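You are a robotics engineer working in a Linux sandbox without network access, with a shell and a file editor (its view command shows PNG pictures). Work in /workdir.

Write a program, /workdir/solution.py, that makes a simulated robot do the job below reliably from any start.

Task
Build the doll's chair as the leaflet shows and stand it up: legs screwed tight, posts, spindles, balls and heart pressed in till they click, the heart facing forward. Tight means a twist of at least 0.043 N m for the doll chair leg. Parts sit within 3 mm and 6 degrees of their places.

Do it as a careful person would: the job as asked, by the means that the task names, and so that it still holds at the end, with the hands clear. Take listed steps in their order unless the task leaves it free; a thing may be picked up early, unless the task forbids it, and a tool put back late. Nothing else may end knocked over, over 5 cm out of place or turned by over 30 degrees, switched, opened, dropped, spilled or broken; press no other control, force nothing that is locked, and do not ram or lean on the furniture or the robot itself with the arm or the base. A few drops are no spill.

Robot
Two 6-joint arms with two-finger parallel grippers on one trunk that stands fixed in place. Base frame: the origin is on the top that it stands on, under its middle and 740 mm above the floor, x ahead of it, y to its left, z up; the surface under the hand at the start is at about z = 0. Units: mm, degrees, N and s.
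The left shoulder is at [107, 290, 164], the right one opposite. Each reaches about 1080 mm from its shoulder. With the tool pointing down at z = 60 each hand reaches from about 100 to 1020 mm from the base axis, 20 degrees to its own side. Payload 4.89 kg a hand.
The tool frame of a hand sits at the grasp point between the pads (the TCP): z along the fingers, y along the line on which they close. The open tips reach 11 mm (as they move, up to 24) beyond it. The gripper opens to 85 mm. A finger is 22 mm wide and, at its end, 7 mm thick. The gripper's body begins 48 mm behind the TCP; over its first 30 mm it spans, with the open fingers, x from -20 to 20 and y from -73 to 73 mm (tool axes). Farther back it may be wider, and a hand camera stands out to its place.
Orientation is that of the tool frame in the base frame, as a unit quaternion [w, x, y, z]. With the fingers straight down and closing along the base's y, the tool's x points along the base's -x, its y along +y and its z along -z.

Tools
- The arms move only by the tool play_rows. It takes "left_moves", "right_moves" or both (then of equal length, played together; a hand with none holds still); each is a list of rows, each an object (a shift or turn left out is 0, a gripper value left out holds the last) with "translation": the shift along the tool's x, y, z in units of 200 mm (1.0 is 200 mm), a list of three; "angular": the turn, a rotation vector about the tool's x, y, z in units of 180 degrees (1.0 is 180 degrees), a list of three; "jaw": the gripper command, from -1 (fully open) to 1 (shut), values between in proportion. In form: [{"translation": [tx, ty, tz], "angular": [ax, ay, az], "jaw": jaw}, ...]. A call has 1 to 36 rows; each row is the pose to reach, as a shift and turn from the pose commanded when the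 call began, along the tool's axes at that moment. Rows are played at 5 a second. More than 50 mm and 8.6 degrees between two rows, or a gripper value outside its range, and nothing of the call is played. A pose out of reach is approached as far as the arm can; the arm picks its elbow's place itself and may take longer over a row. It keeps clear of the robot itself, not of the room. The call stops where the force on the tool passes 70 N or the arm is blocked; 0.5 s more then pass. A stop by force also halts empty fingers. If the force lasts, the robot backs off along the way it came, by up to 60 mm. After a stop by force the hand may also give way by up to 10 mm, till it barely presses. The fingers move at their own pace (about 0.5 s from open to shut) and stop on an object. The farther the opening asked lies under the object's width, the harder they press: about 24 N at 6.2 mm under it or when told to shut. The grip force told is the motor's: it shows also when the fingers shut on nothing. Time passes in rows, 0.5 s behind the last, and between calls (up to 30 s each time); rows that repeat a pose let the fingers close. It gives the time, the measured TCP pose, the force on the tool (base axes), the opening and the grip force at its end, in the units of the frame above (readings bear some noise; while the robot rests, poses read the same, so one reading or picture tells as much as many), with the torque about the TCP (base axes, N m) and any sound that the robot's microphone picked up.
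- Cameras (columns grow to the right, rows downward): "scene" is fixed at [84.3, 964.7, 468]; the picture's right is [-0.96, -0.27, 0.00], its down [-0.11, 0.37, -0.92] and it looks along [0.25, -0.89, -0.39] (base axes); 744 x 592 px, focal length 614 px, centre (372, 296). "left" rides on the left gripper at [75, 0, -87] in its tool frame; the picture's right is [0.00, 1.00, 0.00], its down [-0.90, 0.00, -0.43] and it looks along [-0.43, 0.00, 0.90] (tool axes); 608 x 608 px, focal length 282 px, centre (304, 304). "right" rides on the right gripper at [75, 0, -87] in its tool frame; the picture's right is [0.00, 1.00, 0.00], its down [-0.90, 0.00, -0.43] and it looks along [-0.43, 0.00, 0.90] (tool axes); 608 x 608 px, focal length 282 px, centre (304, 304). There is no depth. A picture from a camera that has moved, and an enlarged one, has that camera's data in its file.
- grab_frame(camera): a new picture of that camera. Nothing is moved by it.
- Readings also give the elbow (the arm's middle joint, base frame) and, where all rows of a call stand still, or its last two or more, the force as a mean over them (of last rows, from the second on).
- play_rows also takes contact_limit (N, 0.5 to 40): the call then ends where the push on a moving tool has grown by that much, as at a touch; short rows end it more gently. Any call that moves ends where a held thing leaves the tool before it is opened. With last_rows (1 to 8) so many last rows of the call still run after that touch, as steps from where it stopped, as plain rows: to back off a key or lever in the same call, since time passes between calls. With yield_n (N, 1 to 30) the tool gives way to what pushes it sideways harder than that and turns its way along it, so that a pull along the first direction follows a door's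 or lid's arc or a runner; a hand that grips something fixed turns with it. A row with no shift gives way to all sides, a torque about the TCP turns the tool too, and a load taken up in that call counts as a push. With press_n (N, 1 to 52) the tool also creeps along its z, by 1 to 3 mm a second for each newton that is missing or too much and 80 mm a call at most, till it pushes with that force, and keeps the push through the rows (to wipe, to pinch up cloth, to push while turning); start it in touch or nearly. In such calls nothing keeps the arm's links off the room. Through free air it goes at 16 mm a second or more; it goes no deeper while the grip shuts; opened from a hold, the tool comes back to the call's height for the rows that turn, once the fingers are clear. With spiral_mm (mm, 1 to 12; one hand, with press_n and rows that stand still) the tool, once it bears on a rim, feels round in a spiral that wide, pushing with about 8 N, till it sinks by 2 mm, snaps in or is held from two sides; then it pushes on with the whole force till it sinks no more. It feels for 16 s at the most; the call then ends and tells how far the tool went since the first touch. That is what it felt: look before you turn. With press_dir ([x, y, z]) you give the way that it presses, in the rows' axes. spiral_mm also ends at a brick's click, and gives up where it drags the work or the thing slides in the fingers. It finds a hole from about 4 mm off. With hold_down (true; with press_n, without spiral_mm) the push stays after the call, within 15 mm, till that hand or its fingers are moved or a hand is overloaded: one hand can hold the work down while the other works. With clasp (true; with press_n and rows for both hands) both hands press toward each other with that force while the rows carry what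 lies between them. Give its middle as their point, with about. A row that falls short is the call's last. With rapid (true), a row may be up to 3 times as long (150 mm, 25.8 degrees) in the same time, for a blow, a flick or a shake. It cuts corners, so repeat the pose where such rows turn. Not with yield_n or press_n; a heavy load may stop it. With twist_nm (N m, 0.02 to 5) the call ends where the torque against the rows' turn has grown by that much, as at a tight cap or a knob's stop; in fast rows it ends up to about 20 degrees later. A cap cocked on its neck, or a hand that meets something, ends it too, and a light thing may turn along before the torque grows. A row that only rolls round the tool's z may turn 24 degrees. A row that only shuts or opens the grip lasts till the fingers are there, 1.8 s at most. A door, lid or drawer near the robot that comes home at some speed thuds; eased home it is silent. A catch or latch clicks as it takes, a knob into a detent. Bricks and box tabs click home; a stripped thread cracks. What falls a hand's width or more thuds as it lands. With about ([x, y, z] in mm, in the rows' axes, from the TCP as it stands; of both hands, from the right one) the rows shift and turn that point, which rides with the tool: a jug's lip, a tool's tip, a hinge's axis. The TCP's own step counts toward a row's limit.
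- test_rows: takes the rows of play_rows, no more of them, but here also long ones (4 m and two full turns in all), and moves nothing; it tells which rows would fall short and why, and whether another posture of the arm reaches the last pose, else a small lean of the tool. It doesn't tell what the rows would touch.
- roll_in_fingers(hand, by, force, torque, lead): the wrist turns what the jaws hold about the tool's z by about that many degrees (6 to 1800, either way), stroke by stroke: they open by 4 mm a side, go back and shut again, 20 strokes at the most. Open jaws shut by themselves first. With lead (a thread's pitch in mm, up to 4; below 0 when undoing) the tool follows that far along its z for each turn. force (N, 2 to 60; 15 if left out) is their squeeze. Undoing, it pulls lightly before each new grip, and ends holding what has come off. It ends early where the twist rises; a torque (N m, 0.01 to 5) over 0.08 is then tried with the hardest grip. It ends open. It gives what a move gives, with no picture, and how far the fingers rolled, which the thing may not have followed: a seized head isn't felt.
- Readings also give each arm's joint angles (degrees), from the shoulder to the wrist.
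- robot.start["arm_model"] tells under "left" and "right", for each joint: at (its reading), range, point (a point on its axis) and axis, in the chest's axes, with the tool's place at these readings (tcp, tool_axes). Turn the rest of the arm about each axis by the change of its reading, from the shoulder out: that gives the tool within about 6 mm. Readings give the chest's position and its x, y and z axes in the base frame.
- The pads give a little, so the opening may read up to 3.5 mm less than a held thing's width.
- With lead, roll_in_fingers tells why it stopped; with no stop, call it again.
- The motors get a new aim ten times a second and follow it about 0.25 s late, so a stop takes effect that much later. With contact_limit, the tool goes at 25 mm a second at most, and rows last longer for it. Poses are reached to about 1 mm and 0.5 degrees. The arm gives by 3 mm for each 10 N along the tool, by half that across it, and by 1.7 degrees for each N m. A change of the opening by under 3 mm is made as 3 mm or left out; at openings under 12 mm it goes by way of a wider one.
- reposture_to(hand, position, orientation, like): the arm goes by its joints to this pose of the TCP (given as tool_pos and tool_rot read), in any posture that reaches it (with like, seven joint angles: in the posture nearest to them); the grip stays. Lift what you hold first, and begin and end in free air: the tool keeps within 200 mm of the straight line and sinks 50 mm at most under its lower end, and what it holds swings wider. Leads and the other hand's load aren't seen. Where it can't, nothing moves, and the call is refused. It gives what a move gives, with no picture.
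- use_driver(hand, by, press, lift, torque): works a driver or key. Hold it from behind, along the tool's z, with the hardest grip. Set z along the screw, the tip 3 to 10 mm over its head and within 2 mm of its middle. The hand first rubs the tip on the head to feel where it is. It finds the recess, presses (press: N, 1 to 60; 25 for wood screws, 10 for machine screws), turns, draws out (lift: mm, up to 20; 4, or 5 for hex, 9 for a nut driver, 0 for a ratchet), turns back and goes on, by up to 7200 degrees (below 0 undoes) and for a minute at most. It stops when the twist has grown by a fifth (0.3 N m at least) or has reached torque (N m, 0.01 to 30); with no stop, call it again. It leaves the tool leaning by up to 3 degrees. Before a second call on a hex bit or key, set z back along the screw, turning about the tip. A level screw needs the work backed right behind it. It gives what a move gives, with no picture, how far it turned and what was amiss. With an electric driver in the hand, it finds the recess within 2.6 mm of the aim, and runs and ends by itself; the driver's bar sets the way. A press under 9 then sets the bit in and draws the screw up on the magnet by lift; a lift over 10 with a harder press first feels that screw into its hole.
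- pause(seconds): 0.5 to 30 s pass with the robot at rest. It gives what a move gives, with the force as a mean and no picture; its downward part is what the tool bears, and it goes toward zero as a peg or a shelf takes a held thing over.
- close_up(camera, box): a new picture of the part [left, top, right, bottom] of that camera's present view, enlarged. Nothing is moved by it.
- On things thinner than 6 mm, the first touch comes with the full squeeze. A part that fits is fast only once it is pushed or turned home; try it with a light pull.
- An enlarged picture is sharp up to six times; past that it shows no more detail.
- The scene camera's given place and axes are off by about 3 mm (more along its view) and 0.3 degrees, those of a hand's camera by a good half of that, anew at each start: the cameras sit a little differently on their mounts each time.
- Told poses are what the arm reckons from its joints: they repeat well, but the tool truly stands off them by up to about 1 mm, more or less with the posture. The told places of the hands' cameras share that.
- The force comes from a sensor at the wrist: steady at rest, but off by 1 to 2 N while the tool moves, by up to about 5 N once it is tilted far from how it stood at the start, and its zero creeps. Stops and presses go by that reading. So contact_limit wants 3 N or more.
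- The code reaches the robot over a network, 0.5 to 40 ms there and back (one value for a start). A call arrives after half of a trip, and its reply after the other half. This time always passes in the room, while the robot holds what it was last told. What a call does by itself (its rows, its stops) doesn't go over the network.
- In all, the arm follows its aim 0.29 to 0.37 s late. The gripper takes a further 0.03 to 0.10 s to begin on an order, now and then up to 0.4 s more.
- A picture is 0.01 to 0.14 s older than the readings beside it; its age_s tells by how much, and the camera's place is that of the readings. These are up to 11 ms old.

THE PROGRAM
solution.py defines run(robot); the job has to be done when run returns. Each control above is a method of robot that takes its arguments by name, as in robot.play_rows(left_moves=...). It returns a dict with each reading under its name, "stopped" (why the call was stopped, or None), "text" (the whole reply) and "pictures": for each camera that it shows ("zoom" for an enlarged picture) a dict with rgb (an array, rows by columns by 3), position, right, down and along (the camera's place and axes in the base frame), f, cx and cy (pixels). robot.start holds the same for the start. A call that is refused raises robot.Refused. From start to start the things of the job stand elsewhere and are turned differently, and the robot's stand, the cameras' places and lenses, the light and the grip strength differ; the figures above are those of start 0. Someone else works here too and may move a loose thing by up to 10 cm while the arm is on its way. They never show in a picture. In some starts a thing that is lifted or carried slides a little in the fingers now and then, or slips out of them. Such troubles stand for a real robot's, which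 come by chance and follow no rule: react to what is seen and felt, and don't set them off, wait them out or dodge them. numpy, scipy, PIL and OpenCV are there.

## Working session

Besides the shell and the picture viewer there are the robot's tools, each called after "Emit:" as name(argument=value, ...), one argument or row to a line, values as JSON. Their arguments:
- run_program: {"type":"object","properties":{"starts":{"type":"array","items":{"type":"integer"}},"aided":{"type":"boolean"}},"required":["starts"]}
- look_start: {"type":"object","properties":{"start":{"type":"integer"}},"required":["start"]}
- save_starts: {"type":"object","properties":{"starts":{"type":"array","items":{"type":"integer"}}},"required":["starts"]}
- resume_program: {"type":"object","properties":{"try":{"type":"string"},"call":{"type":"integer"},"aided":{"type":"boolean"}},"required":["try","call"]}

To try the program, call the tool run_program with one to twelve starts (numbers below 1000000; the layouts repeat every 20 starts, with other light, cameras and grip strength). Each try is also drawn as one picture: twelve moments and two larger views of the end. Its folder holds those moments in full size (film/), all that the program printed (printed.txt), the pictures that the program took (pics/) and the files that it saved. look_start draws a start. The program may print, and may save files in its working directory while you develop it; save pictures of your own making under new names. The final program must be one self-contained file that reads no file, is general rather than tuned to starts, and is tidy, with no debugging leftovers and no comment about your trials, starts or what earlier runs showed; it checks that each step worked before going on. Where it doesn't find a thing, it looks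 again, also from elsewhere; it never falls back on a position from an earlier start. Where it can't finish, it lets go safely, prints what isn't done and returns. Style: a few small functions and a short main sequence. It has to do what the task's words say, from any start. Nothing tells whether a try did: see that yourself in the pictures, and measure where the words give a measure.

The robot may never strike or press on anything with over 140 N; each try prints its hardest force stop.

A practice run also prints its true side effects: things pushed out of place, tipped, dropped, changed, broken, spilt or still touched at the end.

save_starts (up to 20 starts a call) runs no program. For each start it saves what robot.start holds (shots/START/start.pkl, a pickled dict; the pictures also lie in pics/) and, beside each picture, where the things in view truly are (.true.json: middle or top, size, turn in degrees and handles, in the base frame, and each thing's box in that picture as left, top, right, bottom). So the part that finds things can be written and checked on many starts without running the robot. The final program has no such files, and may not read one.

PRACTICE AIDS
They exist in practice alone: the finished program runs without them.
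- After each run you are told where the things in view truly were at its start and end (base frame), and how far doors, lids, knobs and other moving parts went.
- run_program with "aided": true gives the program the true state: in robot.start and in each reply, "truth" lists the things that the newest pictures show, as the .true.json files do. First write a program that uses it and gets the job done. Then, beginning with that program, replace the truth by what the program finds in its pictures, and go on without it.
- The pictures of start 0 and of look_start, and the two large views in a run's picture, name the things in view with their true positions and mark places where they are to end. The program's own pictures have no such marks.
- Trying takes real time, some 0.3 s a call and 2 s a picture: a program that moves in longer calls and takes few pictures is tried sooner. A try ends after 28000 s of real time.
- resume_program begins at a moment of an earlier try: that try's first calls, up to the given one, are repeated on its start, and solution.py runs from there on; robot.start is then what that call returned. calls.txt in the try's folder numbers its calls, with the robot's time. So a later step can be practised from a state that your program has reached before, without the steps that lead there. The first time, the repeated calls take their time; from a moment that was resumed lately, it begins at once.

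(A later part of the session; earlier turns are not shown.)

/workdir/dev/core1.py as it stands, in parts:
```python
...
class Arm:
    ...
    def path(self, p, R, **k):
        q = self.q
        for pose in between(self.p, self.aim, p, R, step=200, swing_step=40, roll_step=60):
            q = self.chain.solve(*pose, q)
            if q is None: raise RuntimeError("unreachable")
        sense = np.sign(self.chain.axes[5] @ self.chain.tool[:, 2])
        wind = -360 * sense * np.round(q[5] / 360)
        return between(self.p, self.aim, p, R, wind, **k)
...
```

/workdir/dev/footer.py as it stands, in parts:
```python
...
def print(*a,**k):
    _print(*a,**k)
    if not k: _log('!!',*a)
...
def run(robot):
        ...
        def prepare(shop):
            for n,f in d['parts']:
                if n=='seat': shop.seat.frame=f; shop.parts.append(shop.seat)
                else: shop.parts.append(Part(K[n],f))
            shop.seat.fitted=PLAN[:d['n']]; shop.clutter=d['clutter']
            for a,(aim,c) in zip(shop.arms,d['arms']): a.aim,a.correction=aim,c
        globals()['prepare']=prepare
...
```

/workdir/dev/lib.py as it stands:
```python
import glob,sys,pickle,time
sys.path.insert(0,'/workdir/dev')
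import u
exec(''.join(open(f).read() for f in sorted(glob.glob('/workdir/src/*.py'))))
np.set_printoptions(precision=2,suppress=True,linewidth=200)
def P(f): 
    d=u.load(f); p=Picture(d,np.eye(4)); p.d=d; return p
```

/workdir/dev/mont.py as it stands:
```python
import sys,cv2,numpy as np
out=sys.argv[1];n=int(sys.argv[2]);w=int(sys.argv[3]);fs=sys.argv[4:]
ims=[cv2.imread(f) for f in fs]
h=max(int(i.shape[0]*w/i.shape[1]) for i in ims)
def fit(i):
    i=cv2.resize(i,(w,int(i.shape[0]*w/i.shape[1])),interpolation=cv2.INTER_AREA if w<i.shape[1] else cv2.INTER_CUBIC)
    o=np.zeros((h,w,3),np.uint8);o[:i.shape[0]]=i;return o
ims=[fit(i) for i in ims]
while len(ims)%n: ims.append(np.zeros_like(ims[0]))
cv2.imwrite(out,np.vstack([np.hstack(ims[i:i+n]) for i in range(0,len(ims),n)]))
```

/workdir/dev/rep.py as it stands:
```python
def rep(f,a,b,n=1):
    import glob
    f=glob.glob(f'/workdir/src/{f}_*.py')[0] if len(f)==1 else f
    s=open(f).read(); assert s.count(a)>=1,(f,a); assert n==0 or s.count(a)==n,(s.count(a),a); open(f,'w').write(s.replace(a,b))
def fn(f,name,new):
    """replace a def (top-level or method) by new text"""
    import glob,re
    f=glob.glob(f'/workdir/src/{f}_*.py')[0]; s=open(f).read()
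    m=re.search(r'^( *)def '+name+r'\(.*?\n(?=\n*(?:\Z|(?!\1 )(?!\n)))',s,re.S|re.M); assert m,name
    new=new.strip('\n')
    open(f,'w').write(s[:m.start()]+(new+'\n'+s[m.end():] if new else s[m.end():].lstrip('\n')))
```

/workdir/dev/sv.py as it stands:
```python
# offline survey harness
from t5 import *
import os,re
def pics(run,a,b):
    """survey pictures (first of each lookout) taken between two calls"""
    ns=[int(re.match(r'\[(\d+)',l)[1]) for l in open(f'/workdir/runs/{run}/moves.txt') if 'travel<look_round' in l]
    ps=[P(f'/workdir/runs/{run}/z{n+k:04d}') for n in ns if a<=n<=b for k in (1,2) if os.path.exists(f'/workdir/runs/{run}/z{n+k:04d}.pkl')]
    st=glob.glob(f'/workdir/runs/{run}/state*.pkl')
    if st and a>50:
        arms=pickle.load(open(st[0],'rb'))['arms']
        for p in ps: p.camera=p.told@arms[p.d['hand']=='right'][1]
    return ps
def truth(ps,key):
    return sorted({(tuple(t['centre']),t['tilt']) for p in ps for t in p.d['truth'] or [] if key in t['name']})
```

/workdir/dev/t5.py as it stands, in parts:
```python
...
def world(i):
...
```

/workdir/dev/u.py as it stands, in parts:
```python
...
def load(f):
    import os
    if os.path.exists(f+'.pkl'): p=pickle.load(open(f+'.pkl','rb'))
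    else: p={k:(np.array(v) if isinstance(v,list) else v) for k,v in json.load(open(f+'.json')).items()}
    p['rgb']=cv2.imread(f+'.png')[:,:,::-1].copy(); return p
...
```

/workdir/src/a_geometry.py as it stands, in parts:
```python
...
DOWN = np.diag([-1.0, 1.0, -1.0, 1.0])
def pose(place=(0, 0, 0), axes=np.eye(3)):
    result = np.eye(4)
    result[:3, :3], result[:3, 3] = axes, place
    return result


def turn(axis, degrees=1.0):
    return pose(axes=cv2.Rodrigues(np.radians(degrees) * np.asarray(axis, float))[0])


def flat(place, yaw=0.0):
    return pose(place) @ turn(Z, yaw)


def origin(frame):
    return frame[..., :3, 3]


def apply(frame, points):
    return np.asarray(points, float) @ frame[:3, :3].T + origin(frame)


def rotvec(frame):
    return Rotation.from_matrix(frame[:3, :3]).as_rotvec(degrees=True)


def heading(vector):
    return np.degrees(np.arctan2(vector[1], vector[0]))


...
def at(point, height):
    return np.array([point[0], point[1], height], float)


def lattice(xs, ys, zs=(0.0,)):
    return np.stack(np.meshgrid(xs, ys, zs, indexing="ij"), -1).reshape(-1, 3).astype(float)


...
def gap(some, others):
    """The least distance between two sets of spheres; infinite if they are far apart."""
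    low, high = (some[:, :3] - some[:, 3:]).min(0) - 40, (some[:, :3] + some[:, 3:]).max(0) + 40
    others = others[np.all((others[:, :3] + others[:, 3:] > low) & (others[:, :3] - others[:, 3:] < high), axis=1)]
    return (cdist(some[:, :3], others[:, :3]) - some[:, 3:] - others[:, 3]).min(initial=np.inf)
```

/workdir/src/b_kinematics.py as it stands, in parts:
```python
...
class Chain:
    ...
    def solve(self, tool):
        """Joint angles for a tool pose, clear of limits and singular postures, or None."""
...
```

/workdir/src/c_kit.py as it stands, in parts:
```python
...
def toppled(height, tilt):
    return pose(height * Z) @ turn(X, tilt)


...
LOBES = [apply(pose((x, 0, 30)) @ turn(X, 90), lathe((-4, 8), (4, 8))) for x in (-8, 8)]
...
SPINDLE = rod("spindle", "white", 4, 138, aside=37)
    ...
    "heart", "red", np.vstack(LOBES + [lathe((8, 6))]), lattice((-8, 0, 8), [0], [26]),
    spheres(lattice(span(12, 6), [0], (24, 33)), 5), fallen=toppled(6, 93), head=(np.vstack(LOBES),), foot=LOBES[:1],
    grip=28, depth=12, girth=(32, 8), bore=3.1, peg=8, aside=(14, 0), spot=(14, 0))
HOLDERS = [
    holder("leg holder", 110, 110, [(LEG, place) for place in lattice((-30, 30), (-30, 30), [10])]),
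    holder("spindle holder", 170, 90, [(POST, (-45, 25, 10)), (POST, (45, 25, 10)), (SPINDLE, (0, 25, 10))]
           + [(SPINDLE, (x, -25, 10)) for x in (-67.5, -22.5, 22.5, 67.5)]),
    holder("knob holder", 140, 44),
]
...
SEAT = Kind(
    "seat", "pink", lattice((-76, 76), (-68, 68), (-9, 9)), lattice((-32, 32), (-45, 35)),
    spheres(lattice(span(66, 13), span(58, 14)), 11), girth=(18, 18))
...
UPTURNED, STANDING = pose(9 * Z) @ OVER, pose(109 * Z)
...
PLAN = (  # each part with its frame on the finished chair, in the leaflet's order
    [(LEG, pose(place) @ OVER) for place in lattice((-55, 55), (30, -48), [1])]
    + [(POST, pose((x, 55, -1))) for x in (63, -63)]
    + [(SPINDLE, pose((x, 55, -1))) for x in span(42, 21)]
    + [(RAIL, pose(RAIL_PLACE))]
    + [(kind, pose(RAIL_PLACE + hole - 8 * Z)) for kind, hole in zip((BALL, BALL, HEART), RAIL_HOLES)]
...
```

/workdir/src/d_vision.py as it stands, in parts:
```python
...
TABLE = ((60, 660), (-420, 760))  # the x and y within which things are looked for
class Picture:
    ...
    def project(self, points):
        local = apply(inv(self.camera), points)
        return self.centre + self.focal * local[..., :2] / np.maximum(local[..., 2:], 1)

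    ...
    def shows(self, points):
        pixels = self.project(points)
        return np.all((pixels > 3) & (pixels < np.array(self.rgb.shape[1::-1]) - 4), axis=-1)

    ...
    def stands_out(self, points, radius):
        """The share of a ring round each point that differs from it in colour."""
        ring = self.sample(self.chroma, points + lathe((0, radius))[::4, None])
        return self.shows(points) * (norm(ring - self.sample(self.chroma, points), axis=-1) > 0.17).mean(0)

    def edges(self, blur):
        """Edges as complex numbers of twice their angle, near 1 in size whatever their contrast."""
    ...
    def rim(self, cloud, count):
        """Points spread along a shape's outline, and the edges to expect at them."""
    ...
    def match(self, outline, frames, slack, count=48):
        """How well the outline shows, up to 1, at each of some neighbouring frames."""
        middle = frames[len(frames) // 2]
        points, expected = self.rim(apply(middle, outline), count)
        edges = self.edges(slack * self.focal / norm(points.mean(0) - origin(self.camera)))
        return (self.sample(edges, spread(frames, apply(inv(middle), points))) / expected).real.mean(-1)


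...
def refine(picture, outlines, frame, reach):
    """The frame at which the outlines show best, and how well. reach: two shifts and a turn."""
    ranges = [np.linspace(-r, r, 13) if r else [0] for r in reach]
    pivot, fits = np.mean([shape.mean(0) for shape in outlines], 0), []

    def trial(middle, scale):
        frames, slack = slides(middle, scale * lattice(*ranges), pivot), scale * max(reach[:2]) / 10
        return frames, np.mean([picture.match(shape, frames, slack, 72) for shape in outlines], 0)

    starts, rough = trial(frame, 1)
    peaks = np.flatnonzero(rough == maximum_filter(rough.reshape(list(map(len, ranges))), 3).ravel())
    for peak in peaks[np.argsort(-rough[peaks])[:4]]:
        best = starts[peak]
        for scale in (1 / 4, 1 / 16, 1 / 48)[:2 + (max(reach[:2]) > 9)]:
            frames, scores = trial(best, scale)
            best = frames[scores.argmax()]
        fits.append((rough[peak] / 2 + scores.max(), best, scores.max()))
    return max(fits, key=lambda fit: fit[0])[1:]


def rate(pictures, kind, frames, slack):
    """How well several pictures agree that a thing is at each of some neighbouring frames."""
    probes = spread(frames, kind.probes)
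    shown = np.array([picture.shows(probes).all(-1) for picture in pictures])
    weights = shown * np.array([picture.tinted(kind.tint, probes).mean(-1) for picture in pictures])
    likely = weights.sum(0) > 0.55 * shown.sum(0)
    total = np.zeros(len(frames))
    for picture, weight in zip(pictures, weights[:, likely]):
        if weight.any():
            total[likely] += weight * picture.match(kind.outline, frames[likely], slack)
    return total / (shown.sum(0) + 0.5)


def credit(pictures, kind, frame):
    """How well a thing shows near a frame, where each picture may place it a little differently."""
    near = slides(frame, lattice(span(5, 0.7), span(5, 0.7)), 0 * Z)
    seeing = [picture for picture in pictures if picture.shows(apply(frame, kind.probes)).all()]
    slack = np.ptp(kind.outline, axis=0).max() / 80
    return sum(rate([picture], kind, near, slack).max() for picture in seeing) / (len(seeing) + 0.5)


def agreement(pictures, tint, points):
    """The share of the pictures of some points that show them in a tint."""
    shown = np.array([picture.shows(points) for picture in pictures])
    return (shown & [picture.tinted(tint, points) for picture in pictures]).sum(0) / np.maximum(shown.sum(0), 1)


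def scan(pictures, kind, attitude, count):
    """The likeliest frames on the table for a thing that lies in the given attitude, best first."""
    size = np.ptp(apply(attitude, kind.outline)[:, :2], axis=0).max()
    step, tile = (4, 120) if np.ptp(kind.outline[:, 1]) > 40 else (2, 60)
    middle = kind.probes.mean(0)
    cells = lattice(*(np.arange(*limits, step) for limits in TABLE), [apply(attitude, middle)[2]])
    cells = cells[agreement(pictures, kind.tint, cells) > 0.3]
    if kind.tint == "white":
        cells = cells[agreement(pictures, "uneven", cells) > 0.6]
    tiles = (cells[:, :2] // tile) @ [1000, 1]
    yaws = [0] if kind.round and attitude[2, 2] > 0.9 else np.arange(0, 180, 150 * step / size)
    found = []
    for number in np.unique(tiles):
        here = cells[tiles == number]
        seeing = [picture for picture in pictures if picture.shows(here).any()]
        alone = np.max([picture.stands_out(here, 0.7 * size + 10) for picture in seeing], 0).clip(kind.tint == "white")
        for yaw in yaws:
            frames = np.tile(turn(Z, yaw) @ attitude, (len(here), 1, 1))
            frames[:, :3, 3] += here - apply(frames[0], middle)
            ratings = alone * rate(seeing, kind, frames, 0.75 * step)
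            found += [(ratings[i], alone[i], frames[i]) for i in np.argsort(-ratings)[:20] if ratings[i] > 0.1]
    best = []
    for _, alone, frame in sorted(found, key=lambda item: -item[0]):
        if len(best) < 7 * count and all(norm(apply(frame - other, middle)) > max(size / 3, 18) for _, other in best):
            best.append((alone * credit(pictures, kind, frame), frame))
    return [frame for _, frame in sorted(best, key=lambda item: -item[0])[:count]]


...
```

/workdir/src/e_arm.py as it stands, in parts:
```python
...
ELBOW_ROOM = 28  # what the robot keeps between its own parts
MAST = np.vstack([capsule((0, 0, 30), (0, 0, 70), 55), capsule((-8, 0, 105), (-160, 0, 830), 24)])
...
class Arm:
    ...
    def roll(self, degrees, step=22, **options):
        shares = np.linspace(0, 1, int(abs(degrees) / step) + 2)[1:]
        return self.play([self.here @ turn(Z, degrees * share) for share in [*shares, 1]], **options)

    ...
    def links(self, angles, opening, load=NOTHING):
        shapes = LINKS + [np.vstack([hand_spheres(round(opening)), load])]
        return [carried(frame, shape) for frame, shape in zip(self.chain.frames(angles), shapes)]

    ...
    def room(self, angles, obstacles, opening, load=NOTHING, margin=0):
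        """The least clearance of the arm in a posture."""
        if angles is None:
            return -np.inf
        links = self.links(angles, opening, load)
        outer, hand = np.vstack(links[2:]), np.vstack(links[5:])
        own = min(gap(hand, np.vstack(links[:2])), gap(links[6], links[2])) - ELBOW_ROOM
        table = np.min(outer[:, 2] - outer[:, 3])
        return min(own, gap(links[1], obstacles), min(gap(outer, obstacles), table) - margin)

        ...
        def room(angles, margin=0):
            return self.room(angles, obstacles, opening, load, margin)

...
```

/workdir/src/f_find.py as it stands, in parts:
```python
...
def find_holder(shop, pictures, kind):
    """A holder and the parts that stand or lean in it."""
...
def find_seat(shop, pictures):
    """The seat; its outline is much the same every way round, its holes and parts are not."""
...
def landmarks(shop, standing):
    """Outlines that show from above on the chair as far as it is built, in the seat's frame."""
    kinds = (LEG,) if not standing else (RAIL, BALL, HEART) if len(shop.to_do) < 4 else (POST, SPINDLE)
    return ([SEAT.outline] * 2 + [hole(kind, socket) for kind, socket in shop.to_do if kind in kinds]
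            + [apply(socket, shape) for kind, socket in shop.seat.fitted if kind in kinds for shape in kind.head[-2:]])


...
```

```bash
cd /workdir/dev; grep -E '^\[574' ../runs/028_start24/moves.txt; grep -h "out of reach" ../runs/0[2]*/moves.txt | sed -E 's/.*(out of reach.*)/\1/' | cut -c1-250 | sort | uniq -c; cat > t12.py <<'E'
from sv import *
shop=world(4); arm=shop.left
for z in (95,70,55,40):
  for yaw in (24,204):
    tool=flat((280.7,412.5,z),yaw)@DOWN; a=arm.chain.solve(tool)
    if a is None: continue
    L=arm.links(a,22)
    print(z,yaw,a,[[round(min(gap(L[i],L[j]),99)) for j in range(i-1)] for i in (3,4,5,6)], arm.room(a,MAST,22))
E
python3 t12.py
```

```text
[574|1063.0] l take<pick {'contact_limit': 6} p=[280.7, 412.5, 55.4] q6=169.6 F=[-0.3, -0.2, -0.9] T=[0.02, -0.08, 0.03] w=21.7 g=0.1 left hand out of reach, approached as far as the arm can: row 9 (row 9: the arm would meet the robot's body; short by 6.0 mm and 0.0 degrees) 
      1 out of reach, approached as far as the arm can: row 10 (row 10: the arm would meet the robot's body; short by 7.0 mm and 0.0 degrees) 
      1 out of reach, approached as far as the arm can: row 11 (row 11: the arm would meet the other arm; short by 9.0 mm and 0.0 degrees) 
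      1 out of reach, approached as far as the arm can: row 12 (row 12: the arm would meet the other arm; short by 26.0 mm and 0.0 degrees) held err=[ 0.6 -1.  -0.2] dyaw=0.0 tilt=0
      1 out of reach, approached as far as the arm can: row 12 (row 12: the arm would meet the other arm; short by 26.0 mm and 0.0 degrees) held err=[-0.1 -0.2  0. ] dyaw=0.0 tilt=1
      1 out of reach, approached as far as the arm can: row 13 (row 13: the arm would meet the other arm; short by 15.0 mm and 0.0 degrees) 
      1 out of reach, approached as far as the arm can: row 20 (row 20: the arm would meet the other arm; short by 30.0 mm and 0.0 degrees) held err=[ 0.3 -0.6  0.5] dyaw=0.0 tilt=0
      2 out of reach, approached as far as the arm can: row 9 (row 9: the arm would meet the robot's body; short by 5.0 mm and 0.0 degrees) 
      2 out of reach, approached as far as the arm can: row 9 (row 9: the arm would meet the robot's body; short by 6.0 mm and 0.0 degrees) 
95 24 [-35.41 -43.44 153.69 110.25  90.   -11.41] [[69, 55], [98, 49, -3], [99, 52, 99, 9], [99, -16, 99, 99, 99]] -43.78198805294383
95 204 [-35.41 -43.44 153.69 110.25  90.   168.59] [[69, 55], [98, 49, -3], [99, 52, 99, 9], [99, 65, 99, 99, 99]] 23.95547195857739
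70 24 [-35.41 -40.22 157.   116.78  90.   -11.41] [[49, 32], [81, 26, -3], [99, 50, 99, 9], [99, -20, 99, 99, 99]] -48.174972540595675
70 204 [-35.41 -40.22 157.   116.78  90.   168.59] [[49, 32], [81, 26, -3], [99, 50, 99, 9], [99, 68, 99, 99, 99]] 21.778696092558448
55 24 [-35.41 -37.6  158.93 121.33  90.   -11.41] [[37, 19], [71, 12, -3], [99, 50, 99, 9], [99, -20, 99, 99, 99]] -47.7730184438785
55 204 [-35.41 -37.6  158.93 121.33  90.   168.59] [[37, 19], [71, 12, -3], [99, 50, 99, 9], [99, 71, 99, 99, 99]] 22.170797807128082
40 24 [-35.41 -34.32 160.81 126.49  90.   -11.41] [[27, 6], [63, -1, -3], [99, 50, 99, 9], [99, -17, 99, 99, 99]] -45.09461504746412
40 204 [-35.41 -34.32 160.81 126.49  90.   168.59] [[27, 6], [63, -1, -3], [99, 50, 99, 9], [99, 75, 99, 99, 99]] 16.99999999999992
```

```bash
cd /workdir/dev; python3 mont.py m.jpg 4 400 ../runs/028_start24/o0646.jpg ../runs/028_start24/o0650.jpg ../runs/028_start24/o0645.jpg $(ls ../runs/028_start30/o*.jpg | tail -6 | head -1); grep "load" ../runs/028_start30/log.txt ../runs/028_start77/log.txt -h | tail -40 | sed -E 's/ +/ /g' | cut -c1-130 | grep -E "heart|ball|rail"
```

```text
[507|908] sight load l top rail s=0.53 d=[-0.6 0.6 0. ] r=[-0. 0. -0.] at [255.4 -81.1 264.4] err=[ 0.5 -0.2 0.4] dyaw=-0.1 tilt=1
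[511|915] sight load l top rail s=0.49 d=[0.2 0.2 0. ] r=[-0. 0. -0.] at [240.7 -26.8 252.8] err=[ 0.8 0.1 -0.2] dyaw=-0.1 tilt=1
[530|944] sight load l ball s=0.37 d=[-0.8 0.3 0. ] r=[-0. 0. -0.] at [218. -87.1 279.9] err=[ 1.1 0.8 -0.1] dyaw=0.0 tilt=2
[534|949] sight load l ball s=0.36 d=[-0.2 0.1 0. ] r=[-0. -0. 0.] at [219. -86.6 268.6] err=[ 1.1 1.3 -0.4] dyaw=0.0 tilt=2
[553|979] sight load l ball s=0.36 d=[0.5 0.5 0. ] r=[ 0. -0. -0.] at [260.7 31.3 280.1] err=[0.8 0.2 0.1] dyaw=0.0 tilt=1
[557|984] sight load l ball s=0.36 d=[-0.9 0.1 -0. ] r=[ 0. -0. -0.] at [261.6 30.5 269.3] err=[0.8 0.5 0.3] dyaw=0.0 tilt=1
[577|1013] sight load l heart s=0.49 d=[ 0.8 0.2 -0. ] r=[ 0. -0. 0.] at [239.1 -32.4 279.9] err=[ 1.2 -0.4 -0.1] dyaw=-0.4 tilt=1
[581|1018] sight load l heart s=0.41 d=[-0.2 0.5 0. ] r=[-0. -0. 0.] at [240.6 -30.8 269.2] err=[ 1.7 -0.8 0.2] dyaw=-0.4 tilt=1
[506|920] sight load r top rail s=0.53 d=[-0.7 -0.8 -0. ] r=[ 0. 0. -0.] at [342.7 72. 263.5] err=[-0.2 0. -0.5] dyaw=-0.4 tilt=0
[510|928] sight load r top rail s=0.51 d=[ 0.2 -0. 0. ] r=[ 0. -0. -0.] at [286.5 58. 252.8] err=[ 0.5 0. -0.2] dyaw=-0.4 tilt=0
[529|956] sight load r ball s=0.36 d=[-0.2 -0.8 -0. ] r=[-0. -0. 0.] at [248. 9.9 280.3] err=[ 0.1 -1. 0.3] dyaw=0.0 tilt=0
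[533|961] sight load r ball s=0.34 d=[-0.2 -0.1 -0. ] r=[0. 0. 0.] at [247.3 10.5 268.9] err=[-0.7 -1.4 -0.1] dyaw=0.0 tilt=0
[553|992] sight load r ball s=0.33 d=[-0.1 0.5 0. ] r=[-0. -0. 0.] at [328.9 107.6 280.2] err=[-0.1 -0.3 0.2] dyaw=0.0 tilt=0
[557|997] sight load r ball s=0.35 d=[-0.7 0.1 -0. ] r=[ 0. 0. -0.] at [329.1 106.1 268.9] err=[ 0.1 -0.9 -0.1] dyaw=0.0 tilt=0
[576|1030] sight load l heart s=0.39 d=[ 0.3 -0.5 0. ] r=[-0. 0. 0.] at [271.2 40.8 280.1] err=[-1. 0.7 0.1] dyaw=0.8 tilt=0
[580|1035] sight load l heart s=0.46 d=[ 0.1 1.1 -0. ] r=[-0. 0. 0.] at [271.7 40.5 268.9] err=[-0.4 -0.5 -0.1] dyaw=0.8 tilt=0
```

View /workdir/dev/m.jpg

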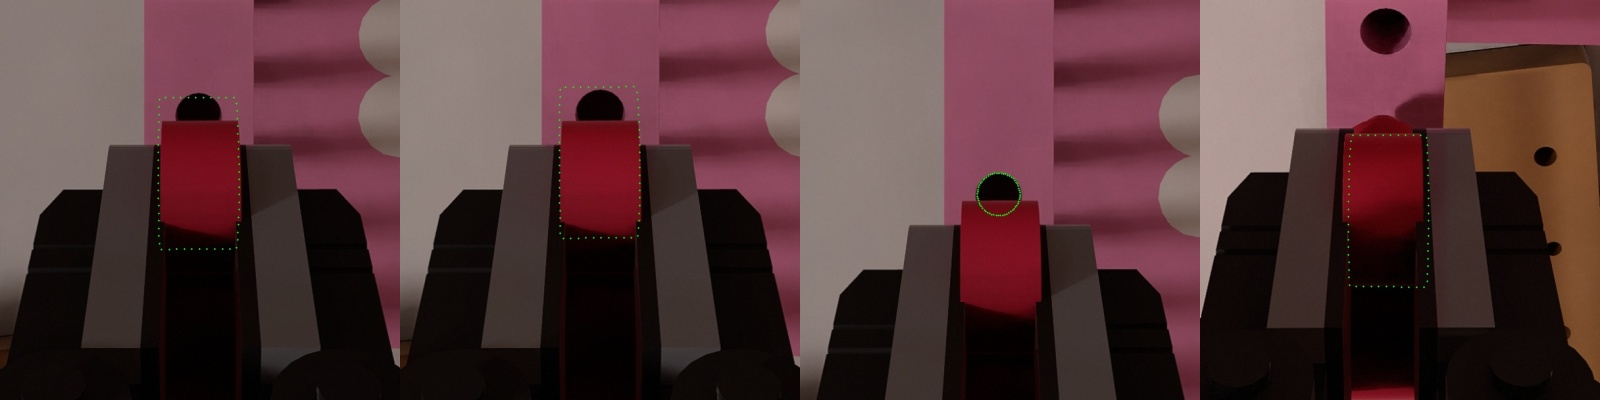

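```bash
cd /workdir/dev; cat > t13.py <<'E'
from lib import *
import re,os
ims=[]
for log in sorted(glob.glob('/workdir/runs/02[5-9]*/log.txt')):
    for l in open(log):
        if re.search(r'sight load . heart',l):
            n=int(re.match(r'\[(\d+)',l)[1]); d=os.path.dirname(log)
            cam,outl,frame,reach,r=pickle.load(open(f'{d}/o{n:04d}.pkl','rb')); p=P(f'{d}/z{n:04d}'); p.camera=cam
            if len(reach)>3: reach=(8,2,0)
            o=[np.vstack(LOBES)]
            f,s=refine(p,o,frame,reach); print(d[-12:],n,'old',origin(inv(frame)@r[0]),round(r[1],2),'new',origin(inv(frame)@f),round(s,2))
            im=p.rgb[:,:,::-1].copy()
            for q in p.project(p.rim(apply(f,o[0]),80)[0]): cv2.circle(im,tuple(np.rint(q).astype(int).tolist()),2,(0,255,0),-1)
            ims.append(cv2.resize(im,(260,260)))
ims+=[ims[0]*0]*(-len(ims)%6)
cv2.imwrite('m.jpg',np.vstack([np.hstack(ims[i:i+6]) for i in range(0,len(ims),6)]))
E
python3 t13.py
```

```text
/028_start24 646 old [-2.17 -0.37 -0.02] 0.16 new [-2.17 -0.77 -0.02] 0.22
/028_start24 650 old [-3.33 -0.04 -0.02] 0.29 new [ 2.17 -0.58  0.01] 0.22
/028_start30 577 old [ 0.83  0.17 -0.  ] 0.49 new [-1.25 -0.54 -0.  ] 0.31
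/028_start30 581 old [-0.17  0.5   0.  ] 0.41 new [-2.    0.54  0.01] 0.28
/028_start77 576 old [ 0.33 -0.54  0.01] 0.39 new [0.33 0.21 0.  ] 0.35
/028_start77 580 old [ 0.08  1.06 -0.01] 0.46 new [ 0.08  1.54 -0.01] 0.29
```

View /workdir/dev/m.jpg

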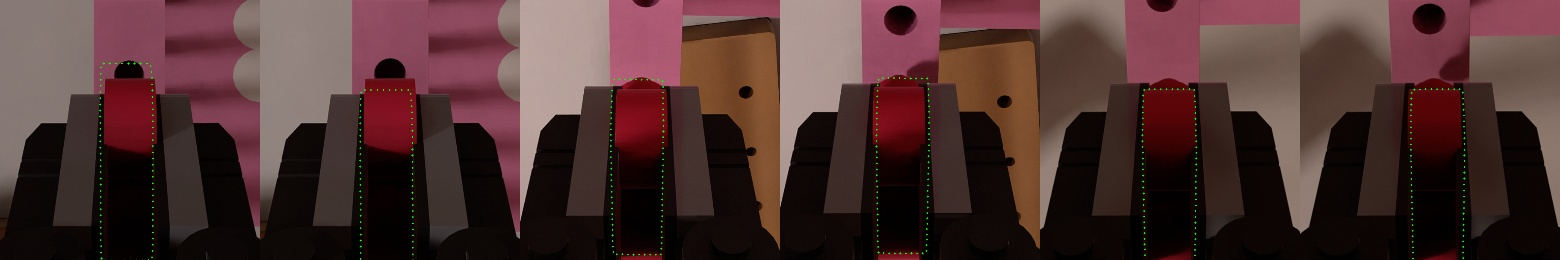

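```bash
cd /workdir/dev; sed -i 's/o=\[np.vstack(LOBES)\]/o=[LOBES[0],lattice([-14.9],(-3.5,3.5),[25.9])]/' t13.py; python3 t13.py; cat > t14.py <<'E'
# jumps of the held part within the fingers
import glob,re,numpy as np
for f in sorted(glob.glob('/workdir/runs/0[2-9]*/moves.txt')):
    prev=None
    for l in open(f):
        m=re.search(r'held err=\[(.*?)\] dyaw=(\S+) tilt=(\d+)',l)
        if not m or 'screw' in l or 'press' in l: prev=None; continue
        e=np.r_[np.array(m[1].split(),float),float(m[3])]
        if prev is not None and ('travel' in l or 'stand_up' in l) and np.abs(e-prev).max()>2.5 and np.abs(e-prev)[3]<170: print(f[14:26],l[:40],prev,e)
        prev=e
E
python3 t14.py | cut -c1-150 | tail -30
```

```text
/028_start24 646 old [-2.17 -0.37 -0.02] 0.16 new [ 1.83 -0.19  0.01] 0.25
/028_start24 650 old [-3.33 -0.04 -0.02] 0.29 new [-3.83 -0.04 -0.03] 0.23
/028_start30 577 old [ 0.83  0.17 -0.  ] 0.49 new [ 0.58  0.15 -0.  ] 0.56
/028_start30 581 old [-0.17  0.5   0.  ] 0.41 new [ 0.17 -0.02 -0.  ] 0.48
/028_start77 576 old [ 0.33 -0.54  0.01] 0.39 new [0.33 0.29 0.  ] 0.68
/028_start77 580 old [ 0.08  1.06 -0.01] 0.46 new [ 0.08  0.38 -0.  ] 0.63
020_start6/m [249|1105.6] r travel<view_from_above  p [ 0.3  0.7 -0.9  0. ] [0.9 1.2 2.5 0. ]
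022_start0/m [307|598.5] r travel<lift_by_leg  p=[243 [ -2.9   2.2   2.5 177. ] [  0.3   3.7   2.7 177. ]
026_start24/ [163|318.2] l travel<line_up  p=[362.9,  [  0.3   2.   -3.6 165. ] [ 1.40e+00  1.00e-01 -3.30e+00  1.79e+02]
028_start24/ [53|110.1] l travel<line_up  p=[344.0, - [ -2.2   0.3  -2.  165. ] [ -1.1   0.4  -3.  180. ]
028_start52/ [411|773.7] r travel<line_up  p=[189.3,  [-0.7  0.3  0.1  0. ] [ 41.2  -5.4 165.6   0. ]
028_start77/ [327|631.5] r travel<stand_up  p=[307.5, [ -1.4   2.3   2.8 178. ] [  1.2   2.2   3.1 178. ]
```

View /workdir/dev/m.jpg

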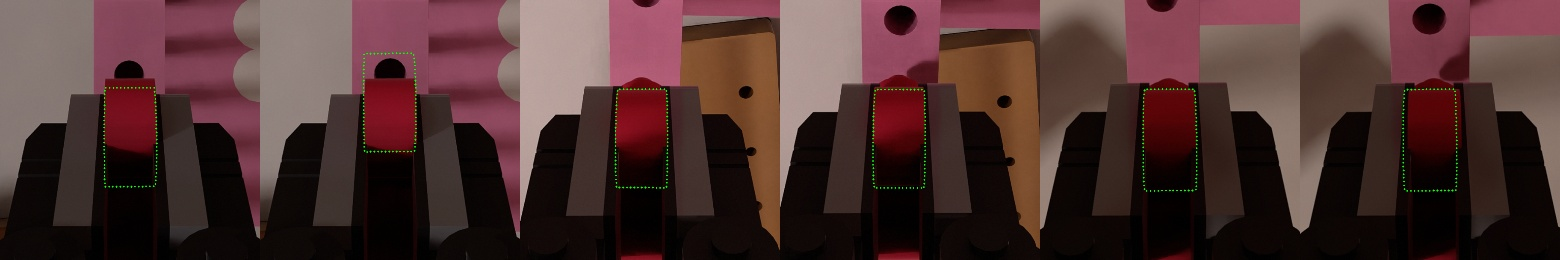

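```bash
cd /workdir/dev; cat > e.py <<'E'
from rep import *
rep('d',"for peak in peaks[np.argsort(-rough[peaks])[:4]]:","for peak in {len(starts) // 2, *peaks[np.argsort(-rough[peaks])[:4]]}:")
rep('c',"""fallen=toppled(6, 93), head=(np.vstack(LOBES),), foot=LOBES[:1],
    grip=28, depth=12, girth=(32, 8), bore=3.1, peg=8, aside=(14, 0), spot=(14, 0))""","""fallen=toppled(6, 93),
    head=(np.vstack(LOBES),), foot=(LOBES[0], lattice([-14.9], (-3.5, 3.5), [25.9])),
    grip=28, depth=12, girth=(32, 8), bore=3.1, peg=8, aside=(20, 0), spot=(20, 0))""")
rep('d',"""    cells = cells[agreement(pictures, kind.tint, cells) > 0.3]""","""    cells = cells[agreement(pictures, kind.tint, cells + 45 * X * (kind is SEAT)) > 0.3]  # beside its painted heart""")
rep('e',"""        outer, hand = np.vstack(links[2:]), np.vstack(links[5:])
        own = min(gap(hand, np.vstack(links[:2])), gap(links[6], links[2])) - ELBOW_ROOM""","""        outer = np.vstack(links[2:])
        own = min(gap(np.vstack(links[3:]), np.vstack(links[:2])), gap(links[6], links[2])) - ELBOW_ROOM""")
E
python3 e.py; python3 t13.py; (python3 t5.py 0 1 2 3 4 5 6 7 8 9 > o1.txt &  python3 t5.py 10 11 12 13 14 15 16 17 18 19 > o2.txt; wait); cat o1.txt o2.txt | cut -c1-200
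```

```text
/028_start24 646 old [-2.17 -0.37 -0.02] 0.16 new [-0.17 -0.19 -0.  ] 0.56
/028_start24 650 old [-3.33 -0.04 -0.02] 0.29 new [-0.17  0.04 -0.  ] 0.57
/028_start30 577 old [ 0.83  0.17 -0.  ] 0.49 new [ 0.58  0.15 -0.  ] 0.56
/028_start30 581 old [-0.17  0.5   0.  ] 0.41 new [ 0.17 -0.02 -0.  ] 0.48
/028_start77 576 old [ 0.33 -0.54  0.01] 0.39 new [0.33 0.29 0.  ] 0.68
/028_start77 580 old [ 0.08  1.06 -0.01] 0.46 new [ 0.08  0.38 -0.  ] 0.63
0 8s lL lL lR lR | [283.  86.]->[270.  90.] 60 room28| pR pR sR sR sR sR sR tR bL ? hL
1 15s lL lL lL lR | [341. 111.]->[345. 115.] 70 room27| pR pR sR sR sR sR sR tR bL bR12 hL12
2 10s lL lL lL lR | [346.  37.]->[320.  40.] 80 room38| pR pR sR sR sR sR sR tL bL bL hR
3 14s lL lL lL lL | [398.  85.]->[445.  90.] 80 room38| pR pR sR sR sR sR sR tR bL bR hR
4 15s lR lL lR lR | [323.  18.]->[295.  40.] 70 room38| pR pR sR sR sR sR sR tL12 bR bR12 hL12
5 9s lL lL lL lL | [400. 141.]->[420. 165.] 90 room29| pR pR sR sR sR sR sR tL bL bR hR
6 16s lL lL lL lL | [352.  95.]->[345.  90.] 80 room36| pR pR sR sR sR sR sR tR bL bL12 hL
7 12s lL lL lL lL | [324. -12.]->[320. -35.] 70 room38| pR pR sR sR sR sR sR tR bL bL hR
8 8s lL lL lL lL | [340.  67.]->[345.  65.] 80 room33| pR pR sR sR sR sR sR tL bL bL hL
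9 9s lL lL lL lL | [388. -20.]->[395. -10.] 70 room31| pR pR sR sR sR sL sL tR bL bL hL
10 9s lL lL lL lL | [274. -35.]->[295. -35.] 70 room38| pR pL sR sR sR sL sL tR bL bR hL
11 8s lL lL lL lL | [361.  58.]->[345.  40.] 80 room28| pR pR sR sR sR sR sR tR bL bL hL
12 17s lL lL lL lL | [380. 186.]->[470. 290.] 100 room26| pL pL sL sL sL sL sL tR bR bL12 hL
13 8s lR lL lL12 lR24 | [398. 289.]->[395. 290.] 90 room38| pL pR sL sL sL sL sL tR bL bL hL
14 7s lL lL lL lL | [374.  21.]->[370.  15.] 70 room33| pR pR sR sR sR sR sR tR bL bL hL
15 15s lL lL lL lL | [374.  24.]->[370.  15.] 80 room30| pR pR sR sR sR sR sR tL bL bL12 hL
16 11s lL lL lL lL | [381.  20.]->[370. -10.] 60 room30| pR pR sR sR sR sR sR tR bL bL hL
17 14s lL lL lR lR | [359.  68.]->[320.  40.] 50 room29| pR pR sR sR sR sR sR tR bR bR hL
18 10s lL lR lR lR | [352.  82.]->[370.  65.] 90 room38| pR pR sR sR sR sR sR tL bL bR hL
19 12s lL lL lR lR | [276.  -5.]->[470. 140.] 90 room38| pR pR sR sR sR sL sL tR bL bL hL
```

```bash
cd /workdir/dev; python3 - <<'E'
from rep import *
rep('/workdir/dev/footer.py',"a.aim,a.correction=aim,c","a.aim,a.correction=aim if norm(rotvec(inv(aim)@a.tool))<1.5 else a.tool,c")
E
cat > t15.py <<'E'
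from sv import *
run,a,b,n=sys.argv[1],int(sys.argv[2]),int(sys.argv[3]),int(sys.argv[4])
ps=pics(run,a,b); shop=world(0); shop.seat.fitted=PLAN[:n]; shop.parts=[]
t=time.time(); find_seat(shop,ps); print(len(ps),[(origin(p.frame),heading(p.frame[:,0])) for p in shop.parts],truth(ps,'seat'),time.time()-t)
for k in HOLDERS:
    t=time.time(); find_holder(shop,ps,k); print(k.name,[origin(f)[:2].round().tolist() for f in scan(ps,k,pose(),6)],round(time.time()-t))
print([(p.kind.name,origin(p.frame)[:2].round().tolist()) for p in shop.parts])
k=PLAN[n][0]
for lv in (0,origin(shop.seat.frame)[2]+9):
    t=time.time(); fs=scan(ps,k,pose(lv*Z)@k.fallen,7); print(lv,[(apply(f,k.outline.mean(0))[:2].round().tolist(),round(credit(ps,k,f),2)) for f in fs],round(time.time()-t))
print(truth(ps,k.name.split()[-1]))
E
python3 t15.py 028_start52 412 436 7;python3 t15.py 028_start24 575 600 14
```

```text
8 [] [((217.0, 67.0, 109.0), 0)] 7.285928249359131
leg holder [[328.0, 389.0], [308.0, -267.0], [388.0, 389.0], [305.0, -304.0], [417.0, -292.0], [429.0, 388.0]] 4
spindle holder [[366.0, -63.0], [341.0, -256.0], [357.0, 380.0], [300.0, -295.0], [334.0, -15.0], [297.0, 400.0]] 5
knob holder [[456.0, 369.0], [280.0, -291.0], [374.0, -34.0], [452.0, -311.0], [350.0, -82.0], [336.0, -283.0]] 5
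[('leg holder', [328.0, 389.0]), ('spindle holder', [366.0, -63.0]), ('spindle', [308.0, -20.0]), ('spindle', [357.0, -95.0]), ('spindle', [332.0, -58.0]), ('knob holder', [456.0, 369.0])]
0 [([490.0, 359.0], np.float64(0.44)), ([428.0, 367.0], np.float64(0.42)), ([541.0, 213.0], np.float64(0.4)), ([489.0, 377.0], np.float64(0.39)), ([527.0, 19.0], np.float64(0.38)), ([362.0, -287.0], np.float64(0.37)), ([421.0, -47.0], np.float64(0.37))] 46
18.0 [([480.0, 355.0], np.float64(0.45)), ([521.0, 19.0], np.float64(0.41)), ([535.0, 209.0], np.float64(0.4)), ([424.0, -319.0], np.float64(0.39)), ([481.0, 361.0], np.float64(0.39)), ([407.0, -35.0], np.float64(0.38)), ([525.0, 71.0], np.float64(0.37))] 43
[((105.0, 152.0, 5.0), 91), ((148.0, 69.0, 177.0), 0), ((304.0, -13.0, 79.0), 0), ((328.0, -51.0, 79.0), 0), ((352.0, -88.0, 79.0), 0)]
8 [(array([290.7 ,  40.78, 109.  ]), np.float64(71.1754385964912))] [((292.0, 40.0, 109.0), 0)] 5.024429798126221
leg holder [[162.0, 265.0], [365.0, -396.0], [600.0, 497.0], [253.0, -372.0], [613.0, 460.0], [253.0, -412.0]] 5
spindle holder [[139.0, -103.0], [256.0, -387.0], [620.0, 501.0], [301.0, -417.0], [593.0, 644.0], [632.0, 685.0]] 6
knob holder [[404.0, 273.0], [155.0, -127.0], [392.0, -411.0], [232.0, -399.0], [292.0, -383.0], [119.0, -83.0]] 6
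[('seat', [291.0, 41.0]), ('leg holder', [253.0, -372.0]), ('spindle holder', [139.0, -103.0]), ('knob holder', [404.0, 273.0])]
0 [([278.0, 420.0], np.float64(0.2)), ([656.0, -32.0], np.float64(0.1))] 0
118.0 [] 0
[((281.0, 412.0, 19.0), 0)]
```

```bash
cd /workdir/dev; cat > t16.py <<'E'
from sv import *
ps=pics('028_start52',412,436); shop=world(0); shop.seat.fitted=PLAN[:7]; shop.parts=[]
for f in scan(ps,SEAT,STANDING,3):
    print(origin(f),heading(f[:,0]),credit(ps,SEAT,f))
f=scan(ps,SEAT,STANDING,1)[0]
for p in ps:
    if p.shows(origin(f)):
        print(p.project(origin(f)),p.rgb.shape,[(origin(r[0]).round().tolist(),round(heading(r[0][:,0])),round(r[1],2)) for yaw in (0,90,180,270) for r in [refine(p,landmarks(shop,True),f@turn(Z,yaw),(15,15,6))]])
E
python3 t16.py
```

```text
[240.1   95.13 109.  ] 51.315789473684205 0.1947603380553708
[208.1   55.13 109.  ] 51.315789473684205 0.18434589935673937
[397.89 357.81] (608, 608, 3) [([229.0, 84.0, 109.0], 51, np.float64(0.14)), ([229.0, 94.0, 109.0], 134, np.float64(0.09)), ([233.0, 106.0, 109.0], -122, np.float64(0.1)), ([223.0, 94.0, 109.0], -38, np.float64(0.12))]
[275.69 105.33] (608, 608, 3) [([241.0, 98.0, 109.0], 49, np.float64(0.08)), ([254.0, 85.0, 109.0], 138, np.float64(0.13)), ([236.0, 91.0, 109.0], -124, np.float64(0.1)), ([221.0, 94.0, 109.0], -39, np.float64(0.1))]
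[414.72 354.91] (608, 608, 3) [([232.0, 82.0, 109.0], 51, np.float64(0.2)), ([234.0, 106.0, 109.0], 146, np.float64(0.11)), ([237.0, 92.0, 109.0], -126, np.float64(0.08)), ([238.0, 80.0, 109.0], -37, np.float64(0.09))]
[366.4  77.6] (608, 608, 3) [([257.0, 90.0, 109.0], 47, np.float64(0.06)), ([228.0, 92.0, 109.0], 141, np.float64(0.05)), ([253.0, 94.0, 109.0], -129, np.float64(0.11)), ([248.0, 79.0, 109.0], -39, np.float64(0.13))]
```

```bash
cd /workdir/dev; cat > e.py <<'E'
from rep import *
rep('d','''        """How well the outline shows, up to 1, at each of some neighbouring frames."""
''','''        """How well points round the outline show, up to 1, at each of some neighbouring frames."""
''')
rep('d',"/ expected).real.mean(-1)","/ expected).real")
rep('d',"np.mean([picture.match(shape, frames, slack, 72) for shape in outlines], 0)","np.mean([picture.match(shape, frames, slack, 72) for shape in outlines], (0, 2))")
rep('d',"""            total[likely] += weight * picture.match(kind.outline, frames[likely], slack)
""","""            matches = picture.match(kind.outline, frames[likely], slack)
            if kind.long and frames[0, 2, 2] < 0.7:  # any straight edge looks like one side of a lying rod
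                matches = np.minimum(matches, np.roll(matches, matches.shape[1] // 2, 1))
            total[likely] += weight * matches.mean(1)
""")
fn('d','scan','''
def scan(pictures, kind, attitude, count, area=TABLE):
    """The likeliest frames for a thing that lies in the given attitude, best first."""
    size = np.ptp(apply(attitude, kind.outline)[:, :2], axis=0).max()
    step, tile = (4, 120) if np.ptp(kind.outline[:, 1]) > 40 else (2, 60)
    middle, tint = kind.probes.mean(0), "white" if attitude is STANDING else kind.tint  # the painted heart
    cells = lattice(*(np.arange(*limits, step) for limits in area), [apply(attitude, middle)[2]])
    cells = cells[agreement(pictures, tint, cells) > 0.3]
    if kind.tint == "white":
        cells = cells[agreement(pictures, "uneven", cells) > 0.6]
    tiles = (cells[:, :2] // tile) @ [1000, 1]
    yaws = [0] if kind.round and attitude[2, 2] > 0.9 else np.arange(0, 180, 150 * step / size)
    found = []
    for number in np.unique(tiles):
        here = cells[tiles == number]
        seeing = [picture for picture in pictures if picture.shows(here).any()]
        alone = np.max([picture.stands_out(here, 0.7 * size + 10) for picture in seeing], 0).clip(tint == "white")
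        for yaw in yaws:
            frames = np.tile(turn(Z, yaw) @ attitude, (len(here), 1, 1))
            frames[:, :3, 3] += here - apply(frames[0], middle)
            ratings = alone * rate(seeing, kind, frames, 0.75 * step)
            found += [(ratings[i], alone[i], frames[i]) for i in np.argsort(-ratings)[:20] if ratings[i] > 0.1]
    best = []
    for _, alone, frame in sorted(found, key=lambda item: -item[0]):
        if len(best) < 7 * count and all(norm(apply(frame - other, middle)) > max(size / 3, 18) for _, other in best):
            best.append((alone * credit(pictures, kind, frame), frame))
    return [frame for _, frame in sorted(best, key=lambda item: -item[0])[:count]]
''')
E
python3 e.py; python3 t16.py;  python3 t15.py 028_start52 412 436 7
```

```text
[216.1   67.13 109.  ] 51.315789473684205 0.33934436096698023
[563.01  64.28 109.  ] 86.84210526315789 0.07295745785132608
[369.18 323.33] (608, 608, 3) [([216.0, 68.0, 109.0], 51, np.float64(0.39)), ([206.0, 73.0, 109.0], 141, np.float64(0.12)), ([216.0, 68.0, 109.0], -129, np.float64(0.12)), ([218.0, 89.0, 109.0], -39, np.float64(0.12))]
[236.86  55.16] (608, 608, 3) [([216.0, 67.0, 109.0], 51, np.float64(0.11)), ([215.0, 79.0, 109.0], 141, np.float64(0.07)), ([212.0, 70.0, 109.0], -129, np.float64(0.09)), ([211.0, 81.0, 109.0], -39, np.float64(0.09))]
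[372.7  319.41] (608, 608, 3) [([217.0, 66.0, 109.0], 51, np.float64(0.45)), ([218.0, 45.0, 109.0], 135, np.float64(0.12)), ([218.0, 65.0, 109.0], -129, np.float64(0.16)), ([229.0, 67.0, 109.0], -39, np.float64(0.15))]
[313.29  24.5 ] (608, 608, 3) [([217.0, 66.0, 109.0], 51, np.float64(0.07)), ([216.0, 77.0, 109.0], 141, np.float64(0.06)), ([216.0, 67.0, 109.0], -128, np.float64(0.07)), ([214.0, 79.0, 109.0], -39, np.float64(0.06))]
8 [(array([215.78,  67.78, 109.  ]), np.float64(50.98245614035087))] [((217.0, 67.0, 109.0), 0)] 10.490107774734497
leg holder [[328.0, 389.0], [308.0, -267.0], [388.0, 389.0], [305.0, -304.0], [417.0, -292.0], [429.0, 388.0]] 4
spindle holder [[366.0, -63.0], [341.0, -256.0], [357.0, 380.0], [300.0, -295.0], [334.0, -15.0], [297.0, 400.0]] 5
knob holder [[456.0, 369.0], [280.0, -291.0], [374.0, -34.0], [452.0, -311.0], [350.0, -82.0], [336.0, -283.0]] 5
[('seat', [216.0, 68.0]), ('leg holder', [328.0, 389.0]), ('spindle holder', [366.0, -63.0]), ('spindle', [308.0, -20.0]), ('spindle', [357.0, -95.0]), ('spindle', [332.0, -58.0]), ('knob holder', [456.0, 369.0])]
0 [([489.0, 377.0], np.float64(0.34)), ([489.0, 365.0], np.float64(0.34)), ([541.0, 213.0], np.float64(0.33)), ([424.0, 359.0], np.float64(0.32)), ([527.0, 19.0], np.float64(0.31)), ([473.0, 135.0], np.float64(0.31)), ([537.0, 153.0], np.float64(0.3))] 50
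118.00000000000003 [([495.0, 123.0], np.float64(0.28)), ([491.0, 65.0], np.float64(0.27)), ([488.0, -363.0], np.float64(0.25)), ([209.0, 401.0], np.float64(0.24)), ([219.0, -352.0], np.float64(0.24)), ([499.0, 179.0], np.float64(0.23)), ([289.0, 401.0], np.float64(0.23))] 35
[((105.0, 152.0, 5.0), 91), ((148.0, 69.0, 177.0), 0), ((304.0, -13.0, 79.0), 0), ((328.0, -51.0, 79.0), 0), ((352.0, -88.0, 79.0), 0)]
```

```bash
cd /workdir/dev; cat > t16.py <<'E'
from sv import *
ps=pics('028_start52',412,460)
k=SPINDLE; mid=k.probes.mean(0); ims=[]
for yaw in (55,235,45,225,50,230):
    f=flat((0,0,0),yaw+90)@k.fallen; f=pose(at(np.array([105,152,0])-apply(f,69*Z),0))@f
    print(yaw,round(credit(ps[:8],k,f),2),[round(credit([p],k,f)*1.5,2) for p in ps],agreement(ps[:8],'white',apply(f,[mid])),agreement(ps[:8],'uneven',apply(f,[mid])))
for p in ps:
    if p.shows(apply(f,k.probes)).all():
        im=p.rgb[:,:,::-1].copy(); c=p.project(apply(f,69*Z))
        for q in p.project(p.rim(apply(f,k.outline),20)[0]): cv2.circle(im,tuple(np.rint(q).astype(int).tolist()),0,(0,255,0),-1)
        e=[cv2.cvtColor((abs(p.edges(b))*255).astype(np.uint8),cv2.COLOR_GRAY2BGR) for b in (1,2)]
        ims.append(np.vstack([cv2.resize(cv2.getRectSubPix(i,(200,200),tuple(c)),(300,300)) for i in [im]+e]))
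cv2.imwrite('m.jpg',np.hstack(ims))
E
python3 t16.py
```

```text
55 0.11 [0.0, np.float64(0.04), 0.0, 0.0, np.float64(0.23), 0.0, 0.0, 0.0, 0.0, np.float64(0.02), np.float64(0.24), np.float64(0.22), np.float64(0.24), 0.0, 0.0, np.float64(0.08)] [1.] [1.]
235 0.09 [0.0, np.float64(0.02), 0.0, 0.0, np.float64(0.21), 0.0, 0.0, 0.0, 0.0, np.float64(0.03), np.float64(0.23), 0.0, np.float64(0.23), 0.0, 0.0, np.float64(0.04)] [1.] [1.]
45 0.11 [0.0, np.float64(0.04), 0.0, 0.0, np.float64(0.24), 0.0, 0.0, 0.0, 0.0, np.float64(-0.01), np.float64(0.24), np.float64(0.25), np.float64(0.25), 0.0, 0.0, np.float64(0.02)] [1.] [1.]
225 0.11 [0.0, np.float64(0.05), 0.0, 0.0, np.float64(0.23), 0.0, 0.0, 0.0, 0.0, np.float64(-0.0), np.float64(0.25), 0.0, np.float64(0.24), 0.0, 0.0, np.float64(0.01)] [1.] [1.]
50 0.26 [0.0, np.float64(0.17), 0.0, 0.0, np.float64(0.48), 0.0, 0.0, 0.0, 0.0, np.float64(0.04), np.float64(0.43), np.float64(0.41), np.float64(0.51), 0.0, 0.0, np.float64(0.08)] [1.] [1.]
230 0.22 [0.0, np.float64(0.1), 0.0, 0.0, np.float64(0.44), 0.0, 0.0, 0.0, 0.0, np.float64(0.04), np.float64(0.37), 0.0, np.float64(0.48), 0.0, 0.0, np.float64(0.03)] [1.] [1.]
```

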